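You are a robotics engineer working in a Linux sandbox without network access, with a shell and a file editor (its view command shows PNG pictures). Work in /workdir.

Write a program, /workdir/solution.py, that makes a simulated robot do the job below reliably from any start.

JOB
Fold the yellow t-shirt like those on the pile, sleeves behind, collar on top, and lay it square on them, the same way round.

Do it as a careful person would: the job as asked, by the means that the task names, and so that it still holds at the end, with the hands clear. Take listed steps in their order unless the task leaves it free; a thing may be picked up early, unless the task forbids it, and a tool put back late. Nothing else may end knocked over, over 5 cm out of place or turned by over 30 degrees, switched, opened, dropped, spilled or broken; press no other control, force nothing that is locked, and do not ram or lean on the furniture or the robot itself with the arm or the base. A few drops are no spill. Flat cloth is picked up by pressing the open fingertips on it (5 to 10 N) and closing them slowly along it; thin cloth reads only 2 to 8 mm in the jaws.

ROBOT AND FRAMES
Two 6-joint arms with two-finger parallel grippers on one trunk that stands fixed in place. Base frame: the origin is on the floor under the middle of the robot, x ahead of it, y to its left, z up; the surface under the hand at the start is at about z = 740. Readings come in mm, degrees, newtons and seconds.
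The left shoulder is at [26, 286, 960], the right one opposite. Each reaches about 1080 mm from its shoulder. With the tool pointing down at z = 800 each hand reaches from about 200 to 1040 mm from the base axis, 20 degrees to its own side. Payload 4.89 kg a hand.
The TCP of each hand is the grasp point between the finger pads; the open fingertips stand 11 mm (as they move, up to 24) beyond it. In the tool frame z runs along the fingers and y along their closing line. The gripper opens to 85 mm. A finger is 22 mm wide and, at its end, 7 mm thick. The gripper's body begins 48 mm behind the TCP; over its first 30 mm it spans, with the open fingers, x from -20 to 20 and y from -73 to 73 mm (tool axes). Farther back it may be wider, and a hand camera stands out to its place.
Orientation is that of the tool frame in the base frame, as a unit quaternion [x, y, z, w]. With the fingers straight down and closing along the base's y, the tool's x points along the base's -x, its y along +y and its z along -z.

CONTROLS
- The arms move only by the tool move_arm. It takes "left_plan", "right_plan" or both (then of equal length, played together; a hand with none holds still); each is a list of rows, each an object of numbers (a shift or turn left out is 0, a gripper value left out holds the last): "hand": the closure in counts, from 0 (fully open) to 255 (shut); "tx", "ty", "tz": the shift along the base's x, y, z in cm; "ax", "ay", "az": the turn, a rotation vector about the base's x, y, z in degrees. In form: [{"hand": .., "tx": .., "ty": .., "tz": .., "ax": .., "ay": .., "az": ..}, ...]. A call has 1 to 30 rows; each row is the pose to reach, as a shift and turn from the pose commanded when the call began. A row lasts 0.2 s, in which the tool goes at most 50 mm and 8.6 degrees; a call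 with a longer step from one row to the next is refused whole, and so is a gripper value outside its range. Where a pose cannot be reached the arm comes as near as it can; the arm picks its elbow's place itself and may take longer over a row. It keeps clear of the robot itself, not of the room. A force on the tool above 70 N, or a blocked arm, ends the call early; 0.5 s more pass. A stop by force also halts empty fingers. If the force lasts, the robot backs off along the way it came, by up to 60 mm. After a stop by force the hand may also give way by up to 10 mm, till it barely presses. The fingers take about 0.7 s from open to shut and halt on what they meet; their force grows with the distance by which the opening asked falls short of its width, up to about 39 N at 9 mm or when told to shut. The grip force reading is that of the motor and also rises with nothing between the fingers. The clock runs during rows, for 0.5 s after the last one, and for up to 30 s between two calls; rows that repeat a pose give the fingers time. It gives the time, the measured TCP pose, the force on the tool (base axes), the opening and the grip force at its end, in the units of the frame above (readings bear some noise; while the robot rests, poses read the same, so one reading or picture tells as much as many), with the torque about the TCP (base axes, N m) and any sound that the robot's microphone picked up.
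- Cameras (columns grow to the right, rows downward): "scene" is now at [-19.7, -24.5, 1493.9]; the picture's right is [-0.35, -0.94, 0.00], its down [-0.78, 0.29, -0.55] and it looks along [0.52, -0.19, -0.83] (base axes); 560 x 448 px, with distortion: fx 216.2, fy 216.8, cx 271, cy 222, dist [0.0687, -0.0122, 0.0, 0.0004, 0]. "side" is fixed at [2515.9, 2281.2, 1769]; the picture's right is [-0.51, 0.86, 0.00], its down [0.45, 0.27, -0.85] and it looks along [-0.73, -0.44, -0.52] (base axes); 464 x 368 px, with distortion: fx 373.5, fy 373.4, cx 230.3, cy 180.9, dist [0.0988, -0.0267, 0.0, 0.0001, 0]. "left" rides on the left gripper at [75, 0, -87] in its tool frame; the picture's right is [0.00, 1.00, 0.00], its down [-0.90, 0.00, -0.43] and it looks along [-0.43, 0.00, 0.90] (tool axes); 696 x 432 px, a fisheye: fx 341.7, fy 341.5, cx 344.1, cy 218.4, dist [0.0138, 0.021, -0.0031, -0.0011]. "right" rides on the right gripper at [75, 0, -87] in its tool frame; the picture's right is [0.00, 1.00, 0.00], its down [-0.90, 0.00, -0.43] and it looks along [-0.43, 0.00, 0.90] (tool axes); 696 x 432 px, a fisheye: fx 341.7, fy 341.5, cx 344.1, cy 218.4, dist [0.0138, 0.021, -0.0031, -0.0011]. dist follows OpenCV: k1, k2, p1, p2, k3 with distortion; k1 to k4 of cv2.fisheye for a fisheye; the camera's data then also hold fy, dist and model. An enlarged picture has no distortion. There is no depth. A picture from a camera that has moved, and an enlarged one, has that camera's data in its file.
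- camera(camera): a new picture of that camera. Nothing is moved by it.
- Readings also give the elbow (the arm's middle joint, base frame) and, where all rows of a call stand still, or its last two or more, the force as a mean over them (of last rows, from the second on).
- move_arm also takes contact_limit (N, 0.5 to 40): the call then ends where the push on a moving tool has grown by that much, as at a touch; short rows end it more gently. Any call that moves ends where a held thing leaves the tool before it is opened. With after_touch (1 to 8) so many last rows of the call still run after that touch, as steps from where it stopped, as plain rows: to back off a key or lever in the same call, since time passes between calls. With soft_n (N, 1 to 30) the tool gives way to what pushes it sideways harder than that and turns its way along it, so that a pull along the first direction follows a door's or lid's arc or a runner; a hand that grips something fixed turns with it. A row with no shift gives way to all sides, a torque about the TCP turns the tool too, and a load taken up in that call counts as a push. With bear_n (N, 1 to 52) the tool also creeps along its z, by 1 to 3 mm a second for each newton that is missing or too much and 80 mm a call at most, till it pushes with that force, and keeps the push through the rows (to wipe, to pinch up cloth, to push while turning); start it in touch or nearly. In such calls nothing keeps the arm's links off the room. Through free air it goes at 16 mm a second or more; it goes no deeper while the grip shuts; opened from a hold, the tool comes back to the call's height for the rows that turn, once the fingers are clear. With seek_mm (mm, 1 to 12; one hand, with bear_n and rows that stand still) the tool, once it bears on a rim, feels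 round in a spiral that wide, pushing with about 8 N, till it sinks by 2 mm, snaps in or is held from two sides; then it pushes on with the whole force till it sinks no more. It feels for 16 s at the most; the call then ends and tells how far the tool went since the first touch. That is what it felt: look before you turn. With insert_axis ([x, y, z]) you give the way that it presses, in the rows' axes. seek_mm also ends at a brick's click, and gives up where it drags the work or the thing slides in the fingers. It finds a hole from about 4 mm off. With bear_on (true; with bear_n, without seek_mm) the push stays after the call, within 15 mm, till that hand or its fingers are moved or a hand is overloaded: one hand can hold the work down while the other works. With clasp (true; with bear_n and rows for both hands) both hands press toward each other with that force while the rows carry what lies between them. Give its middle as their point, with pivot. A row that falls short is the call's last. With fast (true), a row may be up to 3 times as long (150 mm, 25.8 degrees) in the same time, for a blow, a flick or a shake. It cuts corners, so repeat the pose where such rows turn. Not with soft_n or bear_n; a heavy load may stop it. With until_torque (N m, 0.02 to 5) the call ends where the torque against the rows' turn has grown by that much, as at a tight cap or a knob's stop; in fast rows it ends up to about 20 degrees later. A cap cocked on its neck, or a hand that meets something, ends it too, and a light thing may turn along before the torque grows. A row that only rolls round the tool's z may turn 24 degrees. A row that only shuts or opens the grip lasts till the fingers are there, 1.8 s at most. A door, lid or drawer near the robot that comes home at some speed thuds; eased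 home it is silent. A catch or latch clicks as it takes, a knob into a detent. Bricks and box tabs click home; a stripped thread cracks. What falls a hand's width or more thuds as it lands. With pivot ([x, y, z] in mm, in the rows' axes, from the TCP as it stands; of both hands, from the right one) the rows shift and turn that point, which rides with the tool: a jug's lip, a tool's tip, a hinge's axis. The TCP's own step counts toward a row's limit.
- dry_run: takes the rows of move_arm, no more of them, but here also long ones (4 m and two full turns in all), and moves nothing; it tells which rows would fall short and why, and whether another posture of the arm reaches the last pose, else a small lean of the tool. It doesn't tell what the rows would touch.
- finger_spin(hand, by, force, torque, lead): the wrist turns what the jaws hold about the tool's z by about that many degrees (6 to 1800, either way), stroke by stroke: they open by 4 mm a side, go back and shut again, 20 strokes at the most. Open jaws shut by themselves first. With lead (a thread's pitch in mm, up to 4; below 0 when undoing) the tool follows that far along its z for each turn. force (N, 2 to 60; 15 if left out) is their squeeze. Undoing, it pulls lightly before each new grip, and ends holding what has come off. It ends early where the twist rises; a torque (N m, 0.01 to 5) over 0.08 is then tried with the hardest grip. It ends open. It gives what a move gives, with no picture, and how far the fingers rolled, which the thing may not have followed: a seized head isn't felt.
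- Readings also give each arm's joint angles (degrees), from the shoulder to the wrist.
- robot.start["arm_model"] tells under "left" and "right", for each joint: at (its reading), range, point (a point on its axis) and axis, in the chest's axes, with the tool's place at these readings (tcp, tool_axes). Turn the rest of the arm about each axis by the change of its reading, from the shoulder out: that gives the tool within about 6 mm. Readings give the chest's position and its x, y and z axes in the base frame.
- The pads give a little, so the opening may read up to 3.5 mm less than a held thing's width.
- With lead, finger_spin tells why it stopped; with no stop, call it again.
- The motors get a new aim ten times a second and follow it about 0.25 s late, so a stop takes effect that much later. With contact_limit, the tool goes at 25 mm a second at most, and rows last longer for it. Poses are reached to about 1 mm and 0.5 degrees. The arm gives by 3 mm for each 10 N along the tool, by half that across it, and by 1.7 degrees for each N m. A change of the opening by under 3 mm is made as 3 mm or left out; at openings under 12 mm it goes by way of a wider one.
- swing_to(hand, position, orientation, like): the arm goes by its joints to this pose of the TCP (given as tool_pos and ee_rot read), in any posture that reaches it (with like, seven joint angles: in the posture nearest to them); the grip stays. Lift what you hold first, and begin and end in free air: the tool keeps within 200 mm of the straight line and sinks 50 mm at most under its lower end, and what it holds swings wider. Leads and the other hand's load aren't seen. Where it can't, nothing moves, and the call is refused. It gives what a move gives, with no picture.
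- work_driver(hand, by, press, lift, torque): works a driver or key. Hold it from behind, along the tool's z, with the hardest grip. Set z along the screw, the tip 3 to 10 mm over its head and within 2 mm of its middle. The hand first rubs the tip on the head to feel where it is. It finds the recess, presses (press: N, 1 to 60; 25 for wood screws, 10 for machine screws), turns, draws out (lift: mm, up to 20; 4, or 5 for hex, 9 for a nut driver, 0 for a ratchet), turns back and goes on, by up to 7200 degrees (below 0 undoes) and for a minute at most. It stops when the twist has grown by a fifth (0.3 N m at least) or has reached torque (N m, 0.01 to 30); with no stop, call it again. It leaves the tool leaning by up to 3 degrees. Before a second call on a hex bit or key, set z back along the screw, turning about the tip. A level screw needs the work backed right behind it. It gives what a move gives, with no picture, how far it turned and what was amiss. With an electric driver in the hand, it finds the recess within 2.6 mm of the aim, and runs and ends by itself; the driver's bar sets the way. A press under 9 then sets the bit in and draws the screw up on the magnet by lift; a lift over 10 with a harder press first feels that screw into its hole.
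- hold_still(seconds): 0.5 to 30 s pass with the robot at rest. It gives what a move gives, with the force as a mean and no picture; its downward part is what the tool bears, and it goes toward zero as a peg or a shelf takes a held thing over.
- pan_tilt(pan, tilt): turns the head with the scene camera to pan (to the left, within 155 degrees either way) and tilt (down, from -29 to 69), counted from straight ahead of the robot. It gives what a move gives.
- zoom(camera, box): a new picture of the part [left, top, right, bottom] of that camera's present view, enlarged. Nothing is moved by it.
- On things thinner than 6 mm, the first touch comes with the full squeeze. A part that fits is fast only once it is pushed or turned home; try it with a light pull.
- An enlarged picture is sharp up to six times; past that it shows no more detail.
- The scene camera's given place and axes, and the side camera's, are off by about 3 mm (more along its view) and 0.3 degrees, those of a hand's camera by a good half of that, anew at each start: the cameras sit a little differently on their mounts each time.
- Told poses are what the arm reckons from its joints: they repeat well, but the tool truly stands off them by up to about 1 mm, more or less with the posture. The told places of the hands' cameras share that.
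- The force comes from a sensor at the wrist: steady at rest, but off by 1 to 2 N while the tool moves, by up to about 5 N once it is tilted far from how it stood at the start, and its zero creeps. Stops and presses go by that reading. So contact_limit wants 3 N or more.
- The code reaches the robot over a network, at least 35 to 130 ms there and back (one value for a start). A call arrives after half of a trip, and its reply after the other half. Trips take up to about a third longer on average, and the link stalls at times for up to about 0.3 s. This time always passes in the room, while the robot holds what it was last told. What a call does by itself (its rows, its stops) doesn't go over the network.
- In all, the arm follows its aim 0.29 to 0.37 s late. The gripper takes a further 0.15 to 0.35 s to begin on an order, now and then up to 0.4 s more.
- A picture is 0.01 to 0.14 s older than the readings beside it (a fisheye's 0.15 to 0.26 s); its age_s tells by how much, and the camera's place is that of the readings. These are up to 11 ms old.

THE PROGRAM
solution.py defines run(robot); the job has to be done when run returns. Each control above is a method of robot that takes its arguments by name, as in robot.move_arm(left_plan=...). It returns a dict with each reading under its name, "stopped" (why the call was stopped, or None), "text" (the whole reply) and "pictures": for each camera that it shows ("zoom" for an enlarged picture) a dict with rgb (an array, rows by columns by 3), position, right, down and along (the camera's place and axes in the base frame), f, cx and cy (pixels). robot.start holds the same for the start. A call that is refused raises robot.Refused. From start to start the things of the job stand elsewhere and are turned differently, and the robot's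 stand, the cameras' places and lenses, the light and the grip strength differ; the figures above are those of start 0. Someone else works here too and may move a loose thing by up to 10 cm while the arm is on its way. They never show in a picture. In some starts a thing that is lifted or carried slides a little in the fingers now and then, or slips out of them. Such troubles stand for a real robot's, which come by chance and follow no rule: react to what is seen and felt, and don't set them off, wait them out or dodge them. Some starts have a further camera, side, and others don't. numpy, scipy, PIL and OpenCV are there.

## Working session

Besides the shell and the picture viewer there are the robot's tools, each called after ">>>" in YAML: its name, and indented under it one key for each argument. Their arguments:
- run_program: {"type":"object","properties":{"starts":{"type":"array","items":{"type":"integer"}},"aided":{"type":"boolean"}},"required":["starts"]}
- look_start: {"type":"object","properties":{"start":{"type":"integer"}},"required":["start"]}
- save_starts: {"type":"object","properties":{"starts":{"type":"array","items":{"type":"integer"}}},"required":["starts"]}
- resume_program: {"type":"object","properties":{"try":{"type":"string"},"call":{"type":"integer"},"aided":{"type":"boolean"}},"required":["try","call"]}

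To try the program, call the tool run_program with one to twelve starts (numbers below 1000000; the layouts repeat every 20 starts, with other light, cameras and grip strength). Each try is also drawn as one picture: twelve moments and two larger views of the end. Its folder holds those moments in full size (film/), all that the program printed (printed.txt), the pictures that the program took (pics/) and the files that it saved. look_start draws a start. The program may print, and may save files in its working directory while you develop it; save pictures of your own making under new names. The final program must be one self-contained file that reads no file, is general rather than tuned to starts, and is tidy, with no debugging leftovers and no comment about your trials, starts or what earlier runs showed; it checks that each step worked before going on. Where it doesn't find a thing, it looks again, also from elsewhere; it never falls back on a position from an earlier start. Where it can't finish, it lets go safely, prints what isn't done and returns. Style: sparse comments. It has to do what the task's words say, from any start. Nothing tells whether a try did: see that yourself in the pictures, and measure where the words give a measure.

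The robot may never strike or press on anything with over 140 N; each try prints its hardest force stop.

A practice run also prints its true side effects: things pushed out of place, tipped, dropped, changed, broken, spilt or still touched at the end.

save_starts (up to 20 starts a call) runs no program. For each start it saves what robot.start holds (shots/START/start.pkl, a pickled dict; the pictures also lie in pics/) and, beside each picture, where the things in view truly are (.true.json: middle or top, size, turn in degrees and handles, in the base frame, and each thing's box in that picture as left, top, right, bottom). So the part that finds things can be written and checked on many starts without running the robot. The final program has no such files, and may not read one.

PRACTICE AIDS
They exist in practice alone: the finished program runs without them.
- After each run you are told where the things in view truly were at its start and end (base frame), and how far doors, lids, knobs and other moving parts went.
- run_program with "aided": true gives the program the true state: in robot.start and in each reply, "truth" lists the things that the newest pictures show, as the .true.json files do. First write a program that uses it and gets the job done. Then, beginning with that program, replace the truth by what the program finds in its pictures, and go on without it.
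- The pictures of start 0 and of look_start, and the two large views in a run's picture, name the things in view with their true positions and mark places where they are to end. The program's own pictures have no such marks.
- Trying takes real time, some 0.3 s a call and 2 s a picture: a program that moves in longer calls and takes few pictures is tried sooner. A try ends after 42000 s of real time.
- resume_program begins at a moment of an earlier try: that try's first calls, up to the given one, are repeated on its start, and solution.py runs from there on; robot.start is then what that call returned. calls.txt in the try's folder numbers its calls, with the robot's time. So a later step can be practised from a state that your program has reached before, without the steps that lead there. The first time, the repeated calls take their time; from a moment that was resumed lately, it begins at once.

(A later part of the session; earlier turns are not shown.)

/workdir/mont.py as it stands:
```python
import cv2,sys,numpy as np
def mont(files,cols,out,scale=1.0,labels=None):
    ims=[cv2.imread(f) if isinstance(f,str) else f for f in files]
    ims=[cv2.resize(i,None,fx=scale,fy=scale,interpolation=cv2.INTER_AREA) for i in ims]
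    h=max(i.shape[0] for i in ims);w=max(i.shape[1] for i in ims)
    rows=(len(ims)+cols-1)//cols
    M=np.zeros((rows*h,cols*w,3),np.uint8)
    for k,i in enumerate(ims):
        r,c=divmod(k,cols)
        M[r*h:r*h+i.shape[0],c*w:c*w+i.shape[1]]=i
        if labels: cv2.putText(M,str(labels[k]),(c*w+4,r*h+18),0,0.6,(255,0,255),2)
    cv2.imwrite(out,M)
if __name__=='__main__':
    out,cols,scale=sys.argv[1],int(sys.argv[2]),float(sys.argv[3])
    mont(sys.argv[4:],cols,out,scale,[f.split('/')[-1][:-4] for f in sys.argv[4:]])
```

>>> run_program:
  starts: [0,1,5,6,9,11,12,13,14,16,17,18]
  aided: true

```text
start 0: the program ran to its end; ended at 17 s after 13 calls; force stops 0; side effects: none; picture: runs/007_start0/film.png
truly, at the start (base frame, mm): yellow t-shirt middle [528.0, -148.0, 742.0], its own corners (two of the hem, then the upper outer ends) [[755.0, 24.0, 742.0], [763.0, -309.0, 742.0], [420.0, -403.0, 743.0], [407.0, 101.0, 743.0]], the middle of its top edge [325.0, -153.0, 742.0], 100% lying open; jam jar middle [543.0, -509.0, 773.0], turned -90.0 degrees; folded t-shirt middle [514.0, 293.0, 771.0], turned -93.0 degrees; folded t-shirt middle [524.0, 293.0, 750.0], turned -95.0 degrees; jam jar middle [543.0, -595.0, 773.0], turned -90.0 degrees; jam jar middle [464.0, -552.0, 773.0], turned -90.0 degrees; jam jar middle [543.0, -681.0, 773.0], turned -90.0 degrees; jam jar middle [464.0, -638.0, 773.0], turned -90.0 degrees; jar clip middle [388.0, -514.0, 760.0], turned -84.0 degrees; washing basket middle [790.0, 265.0, 777.0], turned -88.0 degrees; jar clip middle [388.0, -610.0, 760.0], turned -94.0 degrees
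truly, at the end (base frame, mm): yellow t-shirt middle [528.0, -148.0, 742.0], its own corners (two of the hem, then the upper outer ends) [[755.0, 24.0, 742.0], [763.0, -309.0, 742.0], [420.0, -403.0, 743.0], [407.0, 101.0, 743.0]], the middle of its top edge [325.0, -153.0, 742.0], 100% lying open; jam jar middle [543.0, -509.0, 773.0], turned -90.0 degrees; jar clip middle [388.0, -514.0, 760.0], turned -84.0 degrees; jam jar middle [464.0, -552.0, 773.0], turned -90.0 degrees; jam jar middle [543.0, -595.0, 773.0], turned -90.0 degrees; jam jar middle [464.0, -638.0, 773.0], turned -90.0 degrees; jam jar middle [543.0, -681.0, 773.0], turned -90.0 degrees; jar clip middle [309.0, -658.0, 760.0], turned -87.0 degrees
trouble: a move ended 75 mm short (None)

start 1: the program ran to its end; ended at 17 s after 13 calls; force stops 0; side effects: none; picture: runs/007_start1/film.png
truly, at the start (base frame, mm): yellow t-shirt middle [609.0, -91.0, 742.0], its own corners (two of the hem, then the upper outer ends) [[825.0, 96.0, 742.0], [854.0, -236.0, 742.0], [517.0, -352.0, 743.0], [472.0, 151.0, 743.0]], the middle of its top edge [407.0, -109.0, 742.0], 100% lying open; jam jar middle [643.0, -459.0, 773.0], turned -90.0 degrees; jam jar middle [564.0, -502.0, 773.0], turned -90.0 degrees; jam jar middle [643.0, -545.0, 773.0], turned -90.0 degrees; jar clip middle [488.0, -464.0, 760.0], turned -84.0 degrees; jam jar middle [564.0, -588.0, 773.0], turned -90.0 degrees; jar clip middle [488.0, -560.0, 760.0], turned -94.0 degrees; folded t-shirt middle [470.0, 354.0, 771.0], turned -87.0 degrees; jam jar middle [643.0, -631.0, 773.0], turned -90.0 degrees; folded t-shirt middle [481.0, 359.0, 750.0], turned -90.0 degrees; jar clip middle [409.0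, -512.0, 760.0], turned -97.0 degrees; jar clip middle [488.0, -656.0, 760.0], turned -81.0 degrees; jar clip middle [409.0, -608.0, 760.0], turned -87.0 degrees; washing basket middle [890.0, 315.0, 777.0], turned -88.0 degrees
truly, at the end (base frame, mm): yellow t-shirt middle [609.0, -91.0, 742.0], its own corners (two of the hem, then the upper outer ends) [[825.0, 96.0, 742.0], [854.0, -236.0, 742.0], [517.0, -352.0, 743.0], [472.0, 151.0, 743.0]], the middle of its top edge [407.0, -109.0, 742.0], 100% lying open; jam jar middle [643.0, -459.0, 773.0], turned -90.0 degrees; jar clip middle [488.0, -464.0, 760.0], turned -84.0 degrees; jam jar middle [564.0, -502.0, 773.0], turned -90.0 degrees; jam jar middle [643.0, -545.0, 773.0], turned -90.0 degrees; jam jar middle [564.0, -588.0, 773.0], turned -90.0 degrees; jam jar middle [643.0, -631.0, 773.0], turned -90.0 degrees; jar clip middle [409.0, -608.0, 760.0], turned -87.0 degrees; jar clip middle [488.0, -656.0, 760.0], turned -81.0 degrees
trouble: a move ended 77 mm short (None)

start 5: the program ran to its end; ended at 84 s after 66 calls; force stops 0; side effects: child tee is still touched; picture: runs/007_start5/film.png
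truly, at the start (base frame, mm): yellow t-shirt middle [540.0, 2.0, 742.0], its own corners (two of the hem, then the upper outer ends) [[758.0, 185.0, 742.0], [783.0, -147.0, 742.0], [444.0, -259.0, 743.0], [407.0, 245.0, 743.0]], the middle of its top edge [338.0, -14.0, 742.0], 100% lying open; jam jar middle [593.0, -359.0, 773.0], turned -90.0 degrees; jar clip middle [438.0, -364.0, 760.0], turned -84.0 degrees; jam jar middle [514.0, -402.0, 773.0], turned -90.0 degrees; folded t-shirt middle [546.0, 440.0, 771.0], turned -88.0 degrees; folded t-shirt middle [556.0, 444.0, 750.0], turned -91.0 degrees; jam jar middle [593.0, -445.0, 773.0], turned -90.0 degrees; jar clip middle [359.0, -412.0, 760.0], turned -97.0 degrees; jar clip middle [438.0, -460.0, 760.0], turned -94.0 degrees; washing basket middle [840.0, 415.0, 777.0], turned -88.0 degrees; jam jar middle [514.0, -488.0, 773.0], turned -90.0 degrees; jam jar middle [593.0, -531.0, 773.0], turned -90.0 degrees
truly, at the end (base frame, mm): yellow t-shirt middle [454.0, 2.0, 753.0], its own corners (two of the hem, then the upper outer ends) [[364.0, 42.0, 746.0], [367.0, -57.0, 755.0], [406.0, 26.0, 746.0], [410.0, -33.0, 762.0]], the middle of its top edge [332.0, -3.0, 742.0], 29% lying open; jam jar middle [593.0, -359.0, 773.0], turned -90.0 degrees; jam jar middle [514.0, -402.0, 773.0], turned -90.0 degrees; jam jar middle [593.0, -445.0, 773.0], turned -90.0 degrees; jam jar middle [514.0, -488.0, 773.0], turned -90.0 degrees; jar clip middle [438.0, -364.0, 760.0], turned -84.0 degrees; jam jar middle [593.0, -531.0, 773.0], turned -90.0 degrees; jar clip middle [438.0, -460.0, 760.0], turned -94.0 degrees; jar clip middle [359.0, -412.0, 760.0], turned -97.0 degrees; jar clip middle [438.0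, -556.0, 760.0], turned -81.0 degrees; jar clip middle [359.0, -508.0, 760.0], turned -87.0 degrees
trouble: a pinch came up empty

start 6: the program ran to its end; ended at 59 s after 52 calls; force stops 0; side effects: child tee is still touched; picture: runs/007_start6/film.png
truly, at the start (base frame, mm): yellow t-shirt middle [487.0, 15.0, 742.0], its own corners (two of the hem, then the upper outer ends) [[707.0, 196.0, 742.0], [729.0, -137.0, 742.0], [389.0, -245.0, 743.0], [356.0, 259.0, 743.0]], the middle of its top edge [285.0, 2.0, 742.0], 100% lying open; washing basket middle [790.0, 415.0, 777.0], turned -88.0 degrees; folded t-shirt middle [484.0, 438.0, 771.0], turned -94.0 degrees; folded t-shirt middle [494.0, 437.0, 750.0], turned -97.0 degrees; jam jar middle [543.0, -359.0, 773.0], turned -90.0 degrees; jam jar middle [464.0, -402.0, 773.0], turned -90.0 degrees; jar clip middle [388.0, -364.0, 760.0], turned -84.0 degrees; jam jar middle [543.0, -445.0, 773.0], turned -90.0 degrees; jam jar middle [464.0, -488.0, 773.0], turned -90.0 degrees; jar clip middle [388.0, -460.0, 760.0], turned -94.0 degrees; jar clip middle [309.0, -412.0, 760.0], turned -97.0 degrees
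truly, at the end (base frame, mm): yellow t-shirt middle [489.0, 12.0, 747.0], its own corners (two of the hem, then the upper outer ends) [[705.0, 79.0, 755.0], [718.0, -25.0, 757.0], [376.0, 43.0, 752.0], [373.0, -27.0, 757.0]], the middle of its top edge [292.0, 4.0, 742.0], 57% lying open; jar clip middle [309.0, -412.0, 760.0], turned -97.0 degrees; jam jar middle [464.0, -402.0, 773.0], turned -90.0 degrees; jam jar middle [543.0, -359.0, 773.0], turned -90.0 degrees; jar clip middle [388.0, -460.0, 760.0], turned -94.0 degrees; folded t-shirt middle [484.0, 438.0, 771.0], turned -94.0 degrees; folded t-shirt middle [494.0, 437.0, 750.0], turned -97.0 degrees; jam jar middle [543.0, -445.0, 773.0], turned -90.0 degrees; jar clip middle [309.0, -508.0, 760.0], turned -87.0 degrees
trouble: a pinch came up empty

start 9: the program ran to its end; ended at 98 s after 81 calls; force stops 0; side effects: none; picture: runs/007_start9/film.png
truly, at the start (base frame, mm): yellow t-shirt middle [634.0, 0.0, 742.0], its own corners (two of the hem, then the upper outer ends) [[853.0, 182.0, 742.0], [877.0, -150.0, 742.0], [537.0, -260.0, 743.0], [502.0, 243.0, 743.0]], the middle of its top edge [432.0, -15.0, 742.0], 100% lying open; jam jar middle [693.0, -409.0, 773.0], turned -90.0 degrees; folded t-shirt middle [623.0, 394.0, 771.0], turned -88.0 degrees; jar clip middle [538.0, -414.0, 760.0], turned -84.0 degrees; jam jar middle [614.0, -452.0, 773.0], turned -90.0 degrees; folded t-shirt middle [634.0, 399.0, 750.0], turned -90.0 degrees; jam jar middle [693.0, -495.0, 773.0], turned -90.0 degrees; jar clip middle [459.0, -462.0, 760.0], turned -97.0 degrees; jar clip middle [538.0, -510.0, 760.0], turned -94.0 degrees; jam jar middle [614.0, -538.0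, 773.0], turned -90.0 degrees
truly, at the end (base frame, mm): yellow t-shirt middle [623.0, 399.0, 799.0], its own corners (two of the hem, then the upper outer ends) [[687.0, 474.0, 785.0], [706.0, 338.0, 790.0], [671.0, 444.0, 809.0], [677.0, 377.0, 795.0]], the middle of its top edge [724.0, 410.0, 783.0], 28% lying open; folded t-shirt middle [623.0, 394.0, 771.0], turned -88.0 degrees; jam jar middle [693.0, -409.0, 773.0], turned -90.0 degrees; jam jar middle [614.0, -452.0, 773.0], turned -90.0 degrees; jar clip middle [538.0, -414.0, 760.0], turned -84.0 degrees; folded t-shirt middle [634.0, 399.0, 750.0], turned -90.0 degrees; jam jar middle [693.0, -495.0, 773.0], turned -90.0 degrees; jar clip middle [538.0, -510.0, 760.0], turned -94.0 degrees; jar clip middle [459.0, -462.0, 760.0], turned -97.0 degrees; jam jar middle [614.0, -538.0, 773.0], turned -90.0 degrees; jam jar middle [693.0, -581.0, 773.0], turned -90.0 degrees; jar clip middle [459.0, -558.0, 760.0], turned -87.0 degrees; jar clip middle [538.0, -606.0, 760.0], turned -81.0 degrees; washing basket middle [940.0, 365.0, 777.0], turned -88.0 degrees

start 11: the program ran to its end; ended at 17 s after 13 calls; force stops 0; side effects: none; picture: runs/007_start11/film.png
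truly, at the start (base frame, mm): yellow t-shirt middle [555.0, -61.0, 742.0], its own corners (two of the hem, then the upper outer ends) [[754.0, 143.0, 742.0], [812.0, -185.0, 742.0], [486.0, -329.0, 743.0], [398.0, 167.0, 743.0]], the middle of its top edge [355.0, -96.0, 742.0], 100% lying open; jam jar middle [593.0, -409.0, 773.0], turned -90.0 degrees; jar clip middle [438.0, -414.0, 760.0], turned -84.0 degrees; jam jar middle [514.0, -452.0, 773.0], turned -90.0 degrees; washing basket middle [840.0, 365.0, 777.0], turned -88.0 degrees; jam jar middle [593.0, -495.0, 773.0], turned -90.0 degrees; folded t-shirt middle [465.0, 363.0, 771.0], turned -84.0 degrees; jar clip middle [359.0, -462.0, 760.0], turned -97.0 degrees; folded t-shirt middle [477.0, 372.0, 750.0], turned -86.0 degrees; jar clip middle [438.0, -510.0, 760.0], turned -94.0 degrees; jam jar middle [514.0, -538.0, 773.0], turned -90.0 degrees; jam jar middle [593.0, -581.0, 773.0], turned -90.0 degrees
truly, at the end (base frame, mm): yellow t-shirt middle [555.0, -61.0, 742.0], its own corners (two of the hem, then the upper outer ends) [[754.0, 143.0, 742.0], [812.0, -185.0, 742.0], [486.0, -329.0, 743.0], [398.0, 167.0, 743.0]], the middle of its top edge [355.0, -96.0, 742.0], 100% lying open; jam jar middle [593.0, -409.0, 773.0], turned -90.0 degrees; jar clip middle [438.0, -414.0, 760.0], turned -84.0 degrees; jam jar middle [514.0, -452.0, 773.0], turned -90.0 degrees; jam jar middle [593.0, -495.0, 773.0], turned -90.0 degrees; jam jar middle [593.0, -581.0, 773.0], turned -90.0 degrees
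trouble: a move ended 75 mm short (None)

start 12: the program ran to its end; ended at 16 s after 13 calls; force stops 0; side effects: none; picture: runs/007_start12/film.png
truly, at the start (base frame, mm): yellow t-shirt middle [544.0, -67.0, 742.0], its own corners (two of the hem, then the upper outer ends) [[755.0, 126.0, 742.0], [793.0, -205.0, 742.0], [459.0, -330.0, 743.0], [401.0, 171.0, 743.0]], the middle of its top edge [343.0, -90.0, 742.0], 100% lying open; washing basket middle [840.0, 365.0, 777.0], turned -88.0 degrees; jam jar middle [593.0, -409.0, 773.0], turned -90.0 degrees; jam jar middle [593.0, -495.0, 773.0], turned -90.0 degrees; folded t-shirt middle [422.0, 374.0, 771.0], turned -98.0 degrees; folded t-shirt middle [432.0, 371.0, 750.0], turned -100.0 degrees; jam jar middle [514.0, -452.0, 773.0], turned -90.0 degrees; jam jar middle [593.0, -581.0, 773.0], turned -90.0 degrees; jam jar middle [514.0, -538.0, 773.0], turned -90.0 degrees; jar clip middle [438.0, -414.0, 760.0], turned -84.0 degrees; jar clip middle [438.0, -510.0, 760.0], turned -94.0 degrees
truly, at the end (base frame, mm): yellow t-shirt middle [544.0, -67.0, 742.0], its own corners (two of the hem, then the upper outer ends) [[755.0, 126.0, 742.0], [793.0, -205.0, 742.0], [459.0, -330.0, 743.0], [401.0, 171.0, 743.0]], the middle of its top edge [343.0, -90.0, 742.0], 100% lying open; jam jar middle [593.0, -409.0, 773.0], turned -90.0 degrees; jar clip middle [438.0, -414.0, 760.0], turned -84.0 degrees; jam jar middle [514.0, -452.0, 773.0], turned -90.0 degrees; jam jar middle [593.0, -495.0, 773.0], turned -90.0 degrees; jam jar middle [593.0, -581.0, 773.0], turned -90.0 degrees
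trouble: a move ended 72 mm short (None)

start 13: the program ran to its end; ended at 47 s after 36 calls; force stops 0; side effects: none; picture: runs/007_start13/film.png
truly, at the start (base frame, mm): yellow t-shirt middle [589.0, -148.0, 742.0], its own corners (two of the hem, then the upper outer ends) [[804.0, 40.0, 742.0], [835.0, -292.0, 742.0], [498.0, -409.0, 743.0], [451.0, 93.0, 743.0]], the middle of its top edge [387.0, -166.0, 742.0], 100% lying open; jam jar middle [593.0, -509.0, 773.0], turned -90.0 degrees; jam jar middle [593.0, -595.0, 773.0], turned -90.0 degrees; jam jar middle [514.0, -552.0, 773.0], turned -90.0 degrees; folded t-shirt middle [499.0, 282.0, 771.0], turned -88.0 degrees; folded t-shirt middle [510.0, 287.0, 750.0], turned -90.0 degrees; washing basket middle [840.0, 265.0, 777.0], turned -88.0 degrees; jar clip middle [438.0, -514.0, 760.0], turned -84.0 degrees; jam jar middle [593.0, -681.0, 773.0], turned -90.0 degrees; jam jar middle [514.0, -638.0, 773.0], turned -90.0 degrees; jar clip middle [438.0, -610.0, 760.0], turned -94.0 degrees; jar clip middle [359.0, -562.0, 760.0], turned -97.0 degrees
truly, at the end (base frame, mm): yellow t-shirt middle [594.0, -165.0, 744.0], its own corners (two of the hem, then the upper outer ends) [[812.0, -72.0, 757.0], [834.0, -278.0, 742.0], [506.0, -399.0, 742.0], [486.0, -185.0, 758.0]], the middle of its top edge [390.0, -158.0, 742.0], 80% lying open; jam jar middle [593.0, -509.0, 773.0], turned -90.0 degrees; jam jar middle [514.0, -552.0, 773.0], turned -90.0 degrees; jam jar middle [593.0, -595.0, 773.0], turned -90.0 degrees; jam jar middle [514.0, -638.0, 773.0], turned -90.0 degrees; jam jar middle [593.0, -681.0, 773.0], turned -90.0 degrees; jar clip middle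 [359.0, -658.0, 760.0], turned -87.0 degrees; jar clip middle [438.0, -706.0, 760.0], turned -81.0 degrees
trouble: a move ended 84 mm short (None)

start 14: the program ran to its end; ended at 98 s after 79 calls; force stops 0; side effects: none; picture: runs/007_start14/film.png
truly, at the start (base frame, mm): yellow t-shirt middle [568.0, 45.0, 742.0], its own corners (two of the hem, then the upper outer ends) [[768.0, 248.0, 742.0], [824.0, -80.0, 742.0], [497.0, -223.0, 743.0], [412.0, 275.0, 743.0]], the middle of its top edge [368.0, 11.0, 742.0], 100% lying open; folded t-shirt middle [528.0, 469.0, 771.0], turned -86.0 degrees; jam jar middle [643.0, -309.0, 773.0], turned -90.0 degrees; folded t-shirt middle [541.0, 476.0, 750.0], turned -88.0 degrees; jam jar middle [564.0, -352.0, 773.0], turned -90.0 degrees; jam jar middle [643.0, -395.0, 773.0], turned -90.0 degrees; jar clip middle [488.0, -313.0, 760.0], turned -84.0 degrees; washing basket middle [890.0, 465.0, 777.0], turned -88.0 degrees; jam jar middle [564.0, -438.0, 773.0], turned -90.0 degrees; jar clip middle [488.0, -410.0, 760.0], turned -94.0 degrees; jam jar middle [643.0, -481.0, 773.0], turned -90.0 degrees; jar clip middle [409.0, -362.0, 760.0], turned -97.0 degrees
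truly, at the end (base frame, mm): yellow t-shirt middle [533.0, 467.0, 798.0], its own corners (two of the hem, then the upper outer ends) [[662.0, 450.0, 742.0], [679.0, 431.0, 760.0], [519.0, 517.0, 810.0], [533.0, 431.0, 791.0]], the middle of its top edge [608.0, 475.0, 809.0], 24% lying open; jam jar middle [564.0, -352.0, 773.0], turned -90.0 degrees; jam jar middle [643.0, -309.0, 773.0], turned -90.0 degrees; jam jar middle [643.0, -395.0, 773.0], turned -90.0 degrees; jam jar middle [564.0, -438.0, 773.0], turned -90.0 degrees; jar clip middle [488.0, -313.0, 760.0], turned -84.0 degrees; jar clip middle [488.0, -410.0, 760.0], turned -94.0 degrees; jam jar middle [643.0, -481.0, 773.0], turned -90.0 degrees; folded t-shirt middle [528.0, 469.0, 771.0], turned -86.0 degrees; folded t-shirt middle [541.0, 476.0, 750.0], turned -88.0 degrees; jar clip middle [409.0, -362.0, 760.0], turned -97.0 degrees; jar clip middle [488.0, -506.0, 760.0], turned -81.0 degrees; jar clip middle [409.0, -458.0, 760.0], turned -87.0 degrees; washing basket middle [890.0, 465.0, 777.0], turned -88.0 degrees; cooker rack middle [520.0, -680.0, 761.0], turned -90.0 degrees; leaflet middle [819.0, -680.0, 873.0], turned -90.0 degrees

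start 16: the program ran to its end; ended at 103 s after 80 calls; force stops 0; side effects: none; picture: runs/007_start16/film.png
truly, at the start (base frame, mm): yellow t-shirt middle [645.0, -53.0, 742.0], its own corners (two of the hem, then the upper outer ends) [[876.0, 114.0, 742.0], [877.0, -219.0, 742.0], [531.0, -306.0, 743.0], [530.0, 199.0, 743.0]], the middle of its top edge [442.0, -53.0, 742.0], 100% lying open; folded t-shirt middle [659.0, 362.0, 771.0], turned -94.0 degrees; folded t-shirt middle [669.0, 361.0, 750.0], turned -97.0 degrees; jam jar middle [693.0, -409.0, 773.0], turned -90.0 degrees; jam jar middle [614.0, -452.0, 773.0], turned -90.0 degrees; jar clip middle [538.0, -414.0, 760.0], turned -84.0 degrees; jam jar middle [693.0, -495.0, 773.0], turned -90.0 degrees; jam jar middle [614.0, -538.0, 773.0], turned -90.0 degrees; jar clip middle [538.0, -510.0, 760.0], turned -94.0 degrees; jar clip middle [459.0, -462.0, 760.0], turned -97.0 degrees; jam jar middle [693.0, -581.0, 773.0], turned -90.0 degrees
truly, at the end (base frame, mm): yellow t-shirt middle [661.0, 363.0, 800.0], its own corners (two of the hem, then the upper outer ends) [[734.0, 410.0, 790.0], [718.0, 306.0, 783.0], [718.0, 386.0, 804.0], [705.0, 343.0, 800.0]], the middle of its top edge [779.0, 339.0, 806.0], 26% lying open; folded t-shirt middle [659.0, 362.0, 771.0], turned -94.0 degrees; jam jar middle [693.0, -409.0, 773.0], turned -90.0 degrees; jam jar middle [614.0, -452.0, 773.0], turned -90.0 degrees; jar clip middle [538.0, -414.0, 760.0], turned -84.0 degrees; folded t-shirt middle [669.0, 361.0, 750.0], turned -97.0 degrees; jam jar middle [693.0, -495.0, 773.0], turned -90.0 degrees; jar clip middle [538.0, -510.0, 760.0], turned -94.0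 degrees; jar clip middle [459.0, -462.0, 760.0], turned -97.0 degrees; jam jar middle [614.0, -538.0, 773.0], turned -90.0 degrees; jam jar middle [693.0, -581.0, 773.0], turned -90.0 degrees; jar clip middle [459.0, -558.0, 760.0], turned -87.0 degrees; jar clip middle [538.0, -606.0, 760.0], turned -81.0 degrees; washing basket middle [940.0, 365.0, 777.0], turned -88.0 degrees

start 17: the program ran to its end; ended at 104 s after 80 calls; force stops 0; side effects: none; picture: runs/007_start17/film.png
truly, at the start (base frame, mm): yellow t-shirt middle [559.0, 63.0, 742.0], its own corners (two of the hem, then the upper outer ends) [[778.0, 245.0, 742.0], [802.0, -87.0, 742.0], [462.0, -197.0, 742.0], [427.0, 306.0, 742.0]], the middle of its top edge [357.0, 48.0, 742.0], 100% lying open; folded t-shirt middle [516.0, 494.0, 771.0], turned -87.0 degrees; folded t-shirt middle [527.0, 499.0, 750.0], turned -90.0 degrees; jam jar middle [593.0, -309.0, 773.0], turned -90.0 degrees; jar clip middle [438.0, -314.0, 760.0], turned -84.0 degrees; jam jar middle [514.0, -352.0, 773.0], turned -90.0 degrees; jam jar middle [593.0, -395.0, 773.0], turned -90.0 degrees; jar clip middle [359.0, -362.0, 760.0], turned -97.0 degrees; jar clip middle [438.0, -410.0, 760.0], turned -94.0 degrees; jam jar middle [514.0, -438.0, 773.0], turned -90.0 degrees
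truly, at the end (base frame, mm): yellow t-shirt middle [513.0, 500.0, 800.0], its own corners (two of the hem, then the upper outer ends) [[583.0, 528.0, 788.0], [572.0, 474.0, 794.0], [556.0, 564.0, 799.0], [544.0, 395.0, 791.0]], the middle of its top edge [641.0, 537.0, 775.0], 24% lying open; jam jar middle [593.0, -309.0, 773.0], turned -90.0 degrees; jam jar middle [593.0, -395.0, 773.0], turned -90.0 degrees; jam jar middle [514.0, -352.0, 773.0], turned -90.0 degrees; jam jar middle [514.0, -438.0, 773.0], turned -90.0 degrees; jam jar middle [593.0, -481.0, 773.0], turned -90.0 degrees; jar clip middle [438.0, -314.0, 760.0], turned -84.0 degrees; folded t-shirt middle [516.0, 494.0, 771.0], turned -87.0 degrees; jar clip middle [438.0, -410.0, 760.0], turned -94.0 degrees; folded t-shirt middle [527.0, 499.0, 750.0], turned -90.0 degrees; jar clip middle [438.0, -506.0, 760.0], turned -81.0 degrees; jar clip middle [359.0, -362.0, 760.0], turned -97.0 degrees; jar clip middle [359.0, -458.0, 760.0], turned -87.0 degrees; washing basket middle [840.0, 465.0, 777.0], turned -88.0 degrees; leaflet middle [769.0, -680.0, 873.0], turned -90.0 degrees

start 18: the program ran to its end; ended at 110 s after 87 calls; force stops 0; side effects: none; picture: runs/007_start18/film.png
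truly, at the start (base frame, mm): yellow t-shirt middle [534.0, 50.0, 742.0], its own corners (two of the hem, then the upper outer ends) [[753.0, 232.0, 742.0], [777.0, -100.0, 742.0], [437.0, -210.0, 743.0], [402.0, 293.0, 743.0]], the middle of its top edge [332.0, 35.0, 742.0], 100% lying open; jam jar middle [593.0, -359.0, 773.0], turned -90.0 degrees; jar clip middle [438.0, -364.0, 760.0], turned -84.0 degrees; jam jar middle [514.0, -402.0, 773.0], turned -90.0 degrees; folded t-shirt middle [514.0, 406.0, 771.0], turned -79.0 degrees; folded t-shirt middle [525.0, 419.0, 750.0], turned -81.0 degrees; jam jar middle [593.0, -445.0, 773.0], turned -90.0 degrees; jar clip middle [359.0, -412.0, 760.0], turned -97.0 degrees; jar clip middle [438.0, -460.0, 760.0], turned -94.0 degrees; jam jar middle [514.0, -488.0, 773.0], turned -90.0 degrees; jam jar middle [593.0, -531.0, 773.0], turned -90.0 degrees; washing basket middle [840.0, 415.0, 777.0], turned -88.0 degrees; jar clip middle [359.0, -508.0, 760.0], turned -87.0 degrees
truly, at the end (base frame, mm): yellow t-shirt middle [515.0, 401.0, 800.0], its own corners (two of the hem, then the upper outer ends) [[580.0, 472.0, 783.0], [598.0, 310.0, 779.0], [570.0, 434.0, 810.0], [556.0, 379.0, 794.0]], the middle of its top edge [599.0, 419.0, 783.0], 26% lying open; jam jar middle [593.0, -359.0, 773.0], turned -90.0 degrees; jam jar middle [514.0, -402.0, 773.0], turned -90.0 degrees; jam jar middle [593.0, -445.0, 773.0], turned -90.0 degrees; folded t-shirt middle [514.0, 406.0, 771.0], turned -79.0 degrees; folded t-shirt middle [525.0, 419.0, 750.0], turned -81.0 degrees; jar clip middle [438.0, -364.0, 760.0], turned -84.0 degrees; jam jar middle [514.0, -488.0, 773.0], turned -90.0 degrees; jam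 jar middle [593.0, -531.0, 773.0], turned -90.0 degrees; jar clip middle [438.0, -460.0, 760.0], turned -94.0 degrees; jar clip middle [359.0, -412.0, 760.0], turned -97.0 degrees; washing basket middle [840.0, 415.0, 777.0], turned -88.0 degrees; jar clip middle [438.0, -556.0, 760.0], turned -81.0 degrees; jar clip middle [359.0, -508.0, 760.0], turned -87.0 degrees
```

```bash
cd /workdir; for s in 0 13 9; do echo == $s; grep -v '^   T' runs/007_start$s/log.txt | cut -c1-230; done; tail -3 runs/007_start0/calls.txt | cut -c1-300; tail -3 runs/007_start13/calls.txt | cut -c1-300; ls runs/007_start9
```

```text
== 0
{'s': 0.5, 'yaw': 30, 'lean': 40, 'hemlean': 0, 'zend': 13, 'soft': 0.35, 'cross': 'h2', 'crosslean': 35, 'carry': 'far', 'bite': 38, 'droplean': 45, 'over': 5}
cal 1.0009605285936103 [-2.82815056  0.28735468  0.72942541]
start t 8.0 | l [600.0, 329.9, 1010.1] F[0.5, 0.2, 0.0] w85.1 g0.0 | r [600.5, -330.0, 1010.5] F[0.1, 0.5, 0.7] w85.1 g0.0
shirt 454.02300375555336 166.5064615845723 [[114.0, 259.0], [204.0, 206.0]] [[19.6, 0.0], [452.6, 169.5], [454.8, -163.6]]
pile 763.1 [511.8 292.3] -1.9 223 181 true [514.0, 293.0, 771.0] -3.0
pile 763.1 [512.6 291.7] -2.0 223 179 true [514.0, 293.0, 771.0] -3.0
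first -1 [0, 0]
== 13
{'s': 0.5, 'yaw': 30, 'lean': 15, 'hemlean': 0, 'zend': 13, 'soft': 0.35, 'cross': 'h1', 'crosslean': 35, 'carry': 'far', 'bite': 38, 'droplean': 20, 'over': 5}
cal 0.9885956192257217 [ 5.13569078 -0.07993358 -8.66048676]
start t 8.2 | l [599.7, 329.9, 1010.1] F[0.8, 0.1, 0.4] w85.2 g0.0 | r [600.6, -330.2, 1009.7] F[0.2, -0.1, 0.2] w85.2 g0.0
shirt 451.38075850829375 165.19748776723407 [[111.0, 257.0], [203.0, 204.0]] [[19.1, 0.4], [452.8, 168.5], [454.1, -164.9]]
pile 763.1 [501.6 280.6] 3.0 225 183 true [499.0, 282.0, 771.0] 2.0
pile 763.1 [502.7 280. ] 3.7 226 179 true [499.0, 282.0, 771.0] 2.0
first 1 [30, 0]
offset left 3.0
offset right 3.0
press t 19.2 | l [773.6, 28.6, 764.3] F[0.1, 0.5, 4.9] w40.4 g0.6 | r [502.0, 70.7, 764.7] F[0.9, -0.5, 3.9] w40.0 g0.5
closed t 21.3 | l [775.2, 11.0, 766.1] F[1.5, 1.8, 7.1] w3.6 g35.1 | r [495.1, 54.9, 766.3] F[1.3, 1.8, 7.1] w4.0 g8.7
laid t 25.2 | l [781.5, -67.6, 774.1] F[0.6, 0.5, 1.2] w3.6 g35.2 | r [512.1, -164.7, 773.2] F[0.1, 0.2, 1.4] w4.0 g8.3
end t 30.6 | l [599.9, 329.9, 1010.4] F[-0.5, -0.5, 0.4] w15.6 g0.0 | r [600.0, -329.7, 1010.3] F[-0.5, -0.1, -0.2] w16.1 g0.0
after 1 0.9902912621359223 [1.6354095  7.00780636 0.        ] -0.20739724435045837 [89, 89, 91, 94, 98]
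slid t 37.7 | l [600.0, 329.9, 1010.3] F[0.0, -0.7, 0.0] w15.6 g0.1 | r [650.7, -102.2, 759.1] F[0.6, -0.1, 0.7] w70.3 g0.5
after slide 40 0.9773462783171522 [-0.29309817  2.99236724  0.        ] 0.8999238402343037 [88, 91, 94, 96, 96]
== 9
{'s': 0.5, 'yaw': 30, 'lean': 55, 'hemlean': 0, 'zend': 13, 'soft': 0.35, 'cross': 'h2', 'crosslean': 35, 'carry': 'far', 'bite': 46, 'droplean': 65, 'over': 5}
cal 0.9892121249290253 [-0.15449005 -3.32047607 -8.19339112]
start t 8.1 | l [600.4, 330.6, 1009.7] F[0.2, 0.0, 0.6] w85.1 g0.0 | r [599.8, -330.0, 1010.2] F[0.1, -0.2, 0.9] w85.1 g0.1
shirt 451.14051027963023 165.31306313036256 [[113.0, 257.0], [204.0, 204.0]] [[18.8, 1.0], [452.8, 167.4], [453.0, -165.5]]
pile 761.6 [620.9 394.4] 3.3 225 182 true [623.0, 394.0, 771.0] 2.0
pile 761.6 [622.1 393.8] 3.7 225 179 true [623.0, 394.0, 771.0] 2.0
first -1 [0, 0]
offset right 1.0
offset left -1.0
press t 19.2 | l [583.5, -228.8, 764.7] F[-0.2, 0.4, 5.8] w40.1 g1.2 | r [845.2, -145.0, 764.8] F[-0.2, -0.5, 2.1] w40.5 g0.5
closed t 21.3 | l [573.3, -214.8, 766.4] F[0.4, -1.8, 6.2] w3.6 g35.1 | r [843.8, -127.3, 766.3] F[-0.9, -1.7, 7.0] w3.6 g34.6
laid t 25.1 | l [554.9, 12.8, 763.2] F[1.5, 0.4, 2.0] w3.2 g34.9 | r [837.7, -52.1, 773.8] F[-0.4, 0.1, 2.1] w3.6 g35.1
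end t 30.9 | l [600.3, 329.5, 1010.0] F[-0.1, -0.1, 0.1] w16.3 g0.1 | r [600.9, -329.2, 1010.0] F[0.0, -0.1, 0.0] w15.6 g0.1
after 1 0.9811320754716981 [ 1.9189567  -2.47647706  0.        ] -0.23077781191971614 [87, 88, 91, 95, 99]
offset left 4.0
offset right 5.0
press t 38.8 | l [825.6, 169.3, 764.3] F[-1.6, 0.3, 7.3] w40.9 g0.5 | r [556.6, 218.4, 764.3] F[-0.5, 0.0, 6.5] w40.9 g1.5
closed t 40.9 | l [826.8, 151.6, 766.3] F[-0.2, 2.2, 7.3] w2.5 g10.3 | r [549.1, 203.0, 766.2] F[1.5, 2.3, 7.9] w3.2 g35.1
laid t 44.7 | l [830.6, 71.3, 773.5] F[0.3, 0.3, 0.6] w2.5 g10.7 | r [563.3, -35.7, 769.5] F[-0.3, -0.8, 0.2] w2.5 g34.4
end t 49.7 | l [599.8, 330.3, 1010.0] F[0.3, -0.1, -0.1] w16.3 g0.1 | r [600.1, -330.2, 1010.5] F[-0.1, 0.4, 0.7] w15.6 g0.0
after 2 0.975609756097561 [-0.23259002  8.4886492   0.        ] -0.9819388179428921 [(-94, 86), (-97, 90), (-96, 93), (-96, 97), (-96, 98)]
strip [416.81336362 -16.56666396 740.        ] 3.843440798589659 445.9623036600548 (np.float64(180.70362006178203), np.float64(196.95869860536487))
offset left 3.5
offset right 4.0
press t 56.5 | l [851.2, 79.5, 767.0] F[0.0, 1.0, 3.5] w44.8 g0.4 | r [860.7, -54.1, 766.8] F[0.1, -0.4, 3.5] w44.8 g0.5
closed t 58.5 | l [832.2, 78.3, 768.8] F[2.2, 0.8, 8.5] w5.1 g5.0 | r [841.4, -54.9, 769.0] F[1.5, 0.4, 7.6] w4.4 g8.2
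laid t 64.3 | l [467.1, 55.3, 779.7] F[1.1, 0.2, 0.1] w3.2 g35.0 | r [476.0, -80.9, 780.2] F[-0.5, 0.5, 1.4] w4.0 g6.2
end t 69.9 | l [600.7, 330.1, 1010.5] F[0.3, -0.1, -0.4] w16.0 g0.1 | r [600.0, -330.3, 1009.3] F[-0.1, 0.2, 0.1] w16.0 g0.0
bundle [402.30189799 -22.27119688 740.        ] 7.542530405168239 247.89451011683897 (np.float64(194.62625389458395), np.float64(192.33925937728404))
offset left -1.0
press t 76.7 | l [630.7, 7.9, 767.1] F[0.3, 0.1, 0.8] w60.4 g0.6 | r [599.8, -330.4, 1009.6] F[-0.3, 0.3, 0.2] w16.0 g0.1
closed t 78.7 | l [603.9, 3.5, 769.3] F[2.1, 0.3, 8.0] w6.8 g12.6 | r [599.7, -330.3, 1009.7] F[-0.5, 0.5, 0.2] w16.0 g0.0
hang t 81.5 | l [420.2, -19.1, 1048.8] F[0.4, 0.0, -0.7] w6.5 g11.8 | r [599.8, -330.3, 1009.7] F[-0.5, 0.4, 0.1] w16.0 g0.0
over t 86.0 | l [761.8, 399.2, 1053.0] F[0.2, 0.1, -0.9] w6.5 g11.6 | r [599.8, -330.4, 1009.7] F[-1.0, 0.6, 0.7] w16.0 g0.0
lean 45.50056304133854
laid t 90.8 | l [538.3, 390.5, 820.5] F[1.1, 0.4, -0.7] w6.1 g10.1 | r [599.8, -330.4, 1009.7] F[-0.1, 0.8, 1.4] w16.0 g0.1
final t 97.5 | l [600.3, 330.1, 1009.0] F[0.2, 0.2, -0.2] w85.1 g0.1 | r [599.8, -330.2, 1009.6] F[0.0, 0.6, 0.0] w16.0 g0.1
11 11.3 s camera
12 12.9 s move_arm
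13 17.0 s move_arm
34 42.3 s camera
35 42.6 s zoom
36 46.7 s move_arm
01_view.pkl
01_view.png
02_left.pkl
02_left.png
03_left.pkl
03_left.png
04_left.pkl
04_left.png
05_right.pkl
05_right.png
06_left.pkl
06_left.png
07_closed_right.pkl
07_closed_right.png
08_closed_left.pkl
08_closed_left.png
09_laid_right.pkl
09_laid_right.png
10_laid_left.pkl
10_laid_left.png
11_view.pkl
11_view.png
12_left.pkl
12_left.png
13_right.pkl
13_right.png
14_closed_left.pkl
14_closed_left.png
15_closed_right.pkl
15_closed_right.png
16_laid_left.pkl
16_laid_left.png
17_laid_right.pkl
17_laid_right.png
18_view.pkl
18_view.png
19_left.pkl
19_left.png
20_right.pkl
20_right.png
21_closed_left.pkl
21_closed_left.png
22_closed_right.pkl
22_closed_right.png
23_view.pkl
23_view.png
24_view.pkl
24_view.png
25_left.pkl
25_left.png
26_closed_left.pkl
26_closed_left.png
27_view.pkl
27_view.png
28_view.pkl
28_view.png
29_view.pkl
29_view.png
30_laid.pkl
30_laid.png
31_top.pkl
31_top.png
32_view.pkl
32_view.png
calls.txt
film
film.png
log.txt
pics
printed.txt
solution.py
```

```bash
cd /workdir && cat > m1.py <<'E'
import sys,glob
from mont import mont
run=sys.argv[1]; starts=sys.argv[2].split(','); n=int(sys.argv[3]); sc=float(sys.argv[4])
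F=[];L=[]
for s in starts:
    f=sorted(glob.glob(f'runs/{run}_start{s}/*_view.png'))[-n:]
    F+=f; L+=[s+' '+x.split('/')[-1][:2] for x in f]
mont(F,n,'v/a.png',sc,L)
E
python3 m1.py 007 9,16,17,18,14 7 0.5
```

```text
(no output)
```

View /workdir/v/a.png

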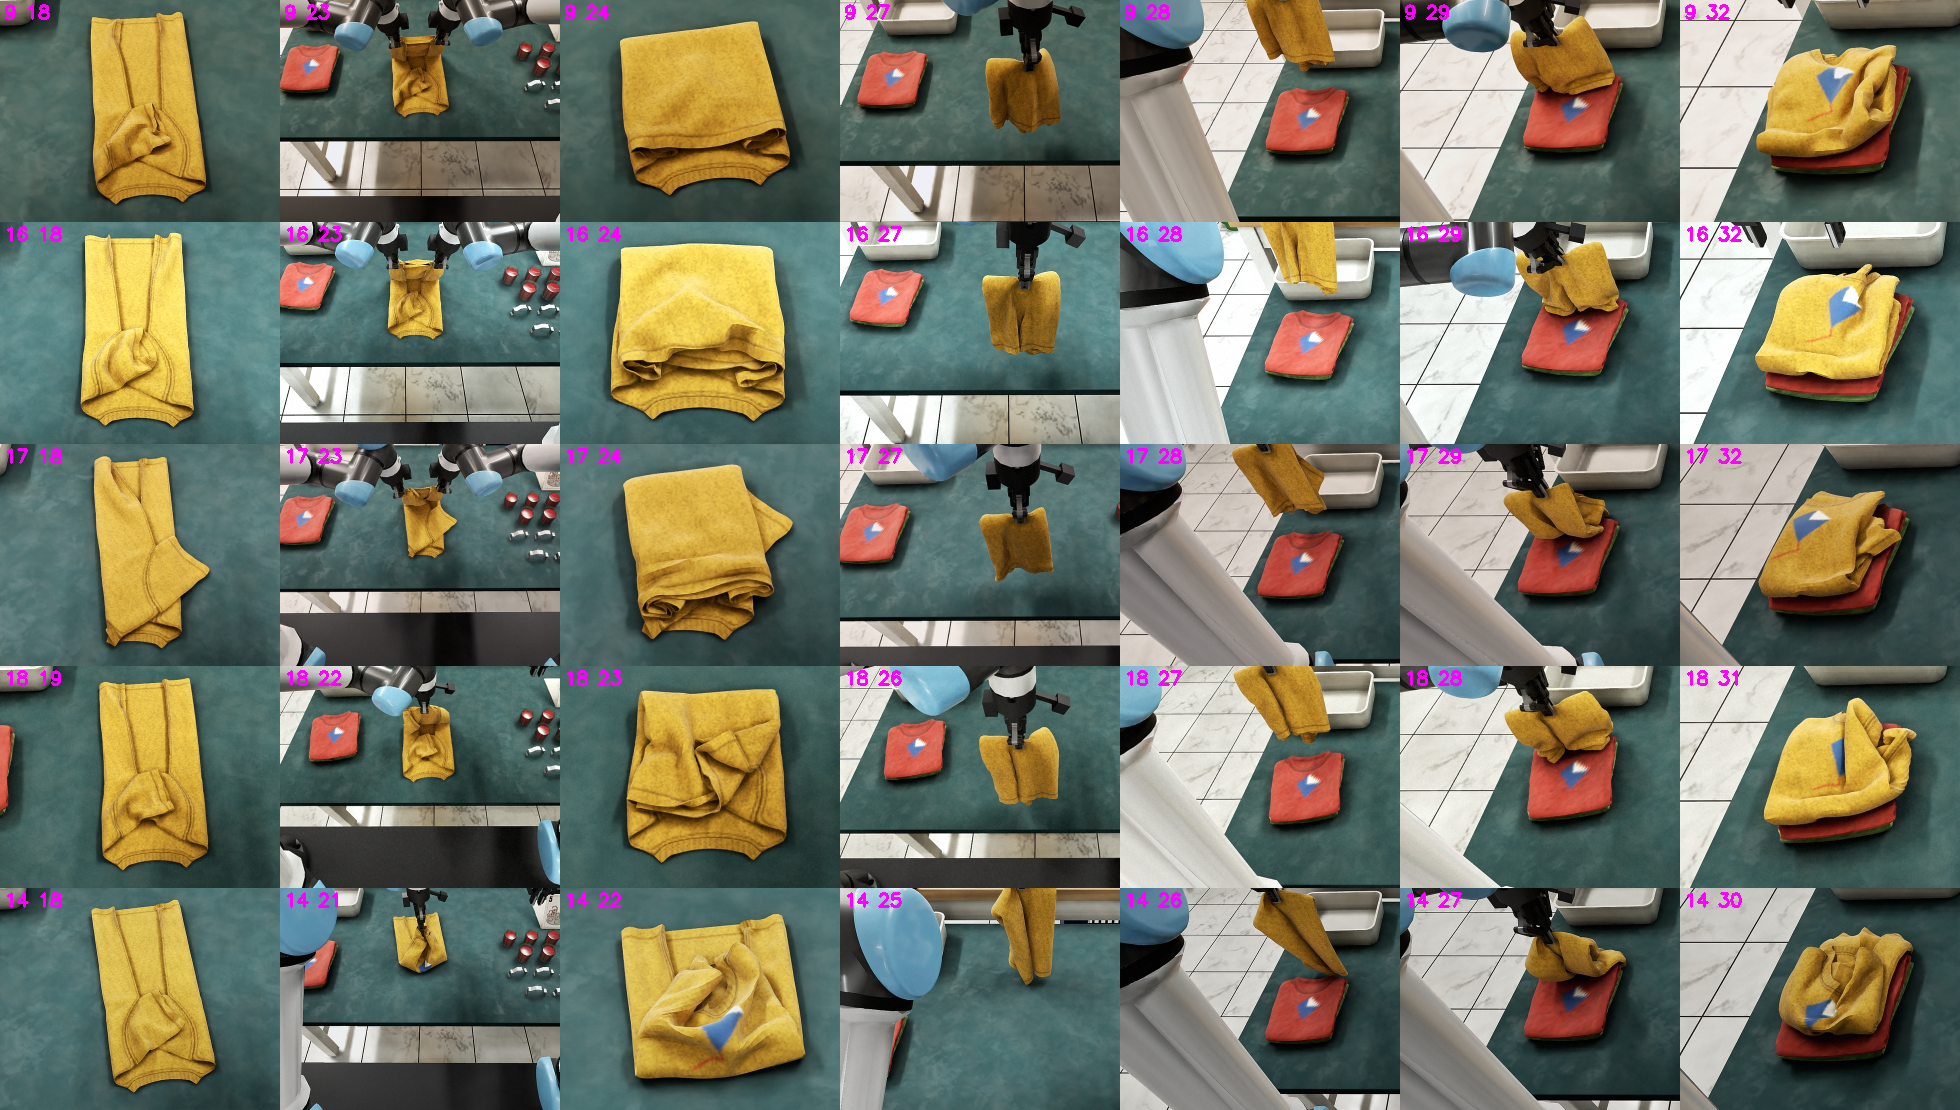

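```bash
cd /workdir && python3 mont.py v/a.png 3 0.9 runs/007_start9/{24_view,29_view,32_view,26_closed_left,30_laid,31_top}.png runs/007_start16/{24_view,32_view,31_top}.png; grep -v '^   T' runs/007_start17/log.txt | sed -n 7,20p | cut -c1-200; grep -h slid runs/007_start18/log.txt | cut -c1-200; grep -h '^   T' runs/007_start9/log.txt | cut -c1-200
```

```text
first -1 [0, 0]
offset right 5.0
offset left 3.0
press t 24.1 | l [501.2, -171.4, 764.6] F[1.6, 0.1, 6.0] w40.0 g0.3 | r [771.8, -80.3, 764.6] F[-2.2, 0.7, 9.2] w40.4 g1.3
closed t 26.1 | l [490.8, -156.8, 766.2] F[1.6, -1.7, 7.4] w3.6 g15.7 | r [770.6, -63.0, 766.8] F[-0.1, -2.4, 8.7] w4.3 g4.9
laid t 30.7 | l [471.3, 84.7, 768.2] F[1.5, -0.5, -2.0] w3.1 g14.8 | r [762.6, 20.7, 772.3] F[0.2, -0.3, 1.5] w4.3 g6.1
end t 35.8 | l [599.8, 329.4, 1010.8] F[-0.1, -1.1, 0.8] w16.3 g0.1 | r [599.8, -330.2, 1010.4] F[0.0, 0.1, -0.8] w15.6 g0.1
after 1 0.9873015873015873 [ 2.06268338 -3.92796391  0.        ] 0.008122773735178335 [88, 89, 92, 95, 96]
offset left -2.0
offset right 0.0
press t 42.7 | l [748.8, 232.1, 764.0] F[-1.3, -0.1, 7.2] w40.8 g1.1 | r [467.1, 285.8, 764.5] F[-0.3, -0.6, 9.2] w41.2 g1.7
closed t 44.8 | l [750.5, 215.2, 766.2] F[-0.5, 1.8, 7.0] w2.9 g19.5 | r [460.1, 270.5, 766.8] F[0.9, 2.2, 6.6] w3.1 g16.4
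laid t 49.3 | l [755.6, 145.6, 773.4] F[-0.4, -0.5, 1.6] w2.9 g19.5 | r [473.9, 33.1, 773.7] F[0.0, 0.5, -1.7] w2.9 g14.2
end t 55.7 | l [599.8, 330.4, 1010.6] F[0.4, -1.1, -0.2] w16.1 g0.0 | r [600.5, -330.0, 1009.3] F[0.2, 0.6, -0.4] w15.6 g0.0
slid t 38.0 | l [605.4, 16.5, 760.4] F[-0.2, 0.8, 0.6] w70.0 g0.6 | r [600.1, -329.1, 1010.1] F[0.2, 0.2, -0.3] w16.5 g0.1
after slide 40 0.9905660377358491 [-0.53337982  0.61232305  0.        ] -0.26088705703434734 [89, 93, 96, 99, 100]
   T [634.0, 0.0, 742.0] [[853.0, 182.0, 742.0], [877.0, -150.0, 742.0], [537.0, -260.0, 743.0], [502.0, 243.0, 743.0]] [432.0, -15.0, 742.0] 748.0
   T [634.0, 0.0, 742.0] [[853.0, 182.0, 742.0], [876.0, -150.0, 743.0], [537.0, -260.0, 743.0], [502.0, 243.0, 743.0]] [432.0, -15.0, 742.0] 748.0
   T [636.0, -5.0, 742.0] [[856.0, 176.0, 742.0], [870.0, -135.0, 745.0], [548.0, -257.0, 745.0], [503.0, 238.0, 742.0]] [435.0, -21.0, 742.0] 755.0
   T [634.0, 23.0, 745.0] [[856.0, 176.0, 742.0], [865.0, -59.0, 752.0], [528.0, -6.0, 777.0], [503.0, 238.0, 742.0]] [435.0, -20.0, 742.0] 777.0
   T [634.0, 28.0, 744.0] [[856.0, 178.0, 742.0], [865.0, -33.0, 758.0], [521.0, 43.0, 753.0], [505.0, 241.0, 742.0]] [435.0, -13.0, 742.0] 761.0
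   T [634.0, 28.0, 744.0] [[856.0, 178.0, 742.0], [865.0, -33.0, 758.0], [521.0, 43.0, 753.0], [505.0, 240.0, 742.0]] [435.0, -13.0, 742.0] 761.0
   T [635.0, 30.0, 744.0] [[853.0, 154.0, 741.0], [867.0, -29.0, 758.0], [523.0, 45.0, 753.0], [516.0, 236.0, 753.0]] [436.0, -8.0, 742.0] 761.0
   T [638.0, 0.0, 747.0] [[856.0, 74.0, 749.0], [866.0, -29.0, 758.0], [524.0, 43.0, 749.0], [526.0, -16.0, 781.0]] [437.0, -8.0, 742.0] 784.0
   T [638.0, 0.0, 747.0] [[857.0, 57.0, 752.0], [866.0, -29.0, 758.0], [523.0, 44.0, 748.0], [526.0, -38.0, 765.0]] [437.0, -8.0, 742.0] 774.0
   T [638.0, 0.0, 747.0] [[857.0, 56.0, 753.0], [865.0, -30.0, 758.0], [523.0, 44.0, 748.0], [526.0, -38.0, 765.0]] [437.0, -8.0, 742.0] 774.0
   T [640.0, 0.0, 747.0] [[840.0, 53.0, 763.0], [842.0, -35.0, 763.0], [526.0, 43.0, 748.0], [530.0, -40.0, 764.0]] [440.0, -11.0, 742.0] 774.0
   T [547.0, -3.0, 752.0] [[468.0, 32.0, 776.0], [479.0, -60.0, 777.0], [505.0, 40.0, 744.0], [507.0, -40.0, 752.0]] [425.0, -19.0, 742.0] 788.0
   T [546.0, -3.0, 751.0] [[453.0, 32.0, 746.0], [459.0, -59.0, 751.0], [504.0, 40.0, 745.0], [507.0, -41.0, 753.0]] [425.0, -19.0, 742.0] 777.0
   T [546.0, -3.0, 751.0] [[453.0, 32.0, 746.0], [459.0, -58.0, 750.0], [504.0, 40.0, 745.0], [508.0, -40.0, 754.0]] [425.0, -19.0, 742.0] 779.0
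   T [546.0, -3.0, 751.0] [[455.0, 33.0, 746.0], [461.0, -58.0, 750.0], [507.0, 41.0, 745.0], [509.0, -40.0, 754.0]] [427.0, -18.0, 742.0] 779.0
   T [416.0, -13.0, 948.0] [[402.0, 37.0, 871.0], [395.0, -65.0, 848.0], [414.0, 19.0, 908.0], [396.0, -49.0, 904.0]] [386.0, -12.0, 831.0] 1047.0
   T [761.0, 406.0, 951.0] [[752.0, 455.0, 874.0], [753.0, 353.0, 847.0], [760.0, 437.0, 911.0], [741.0, 374.0, 906.0]] [738.0, 406.0, 834.0] 1051.0
   T [626.0, 401.0, 802.0] [[686.0, 473.0, 786.0], [706.0, 339.0, 791.0], [670.0, 443.0, 810.0], [676.0, 377.0, 795.0]] [724.0, 410.0, 783.0] 859.0
   T [623.0, 399.0, 799.0] [[687.0, 474.0, 785.0], [706.0, 338.0, 790.0], [671.0, 444.0, 809.0], [677.0, 377.0, 795.0]] [724.0, 410.0, 783.0] 843.0
```

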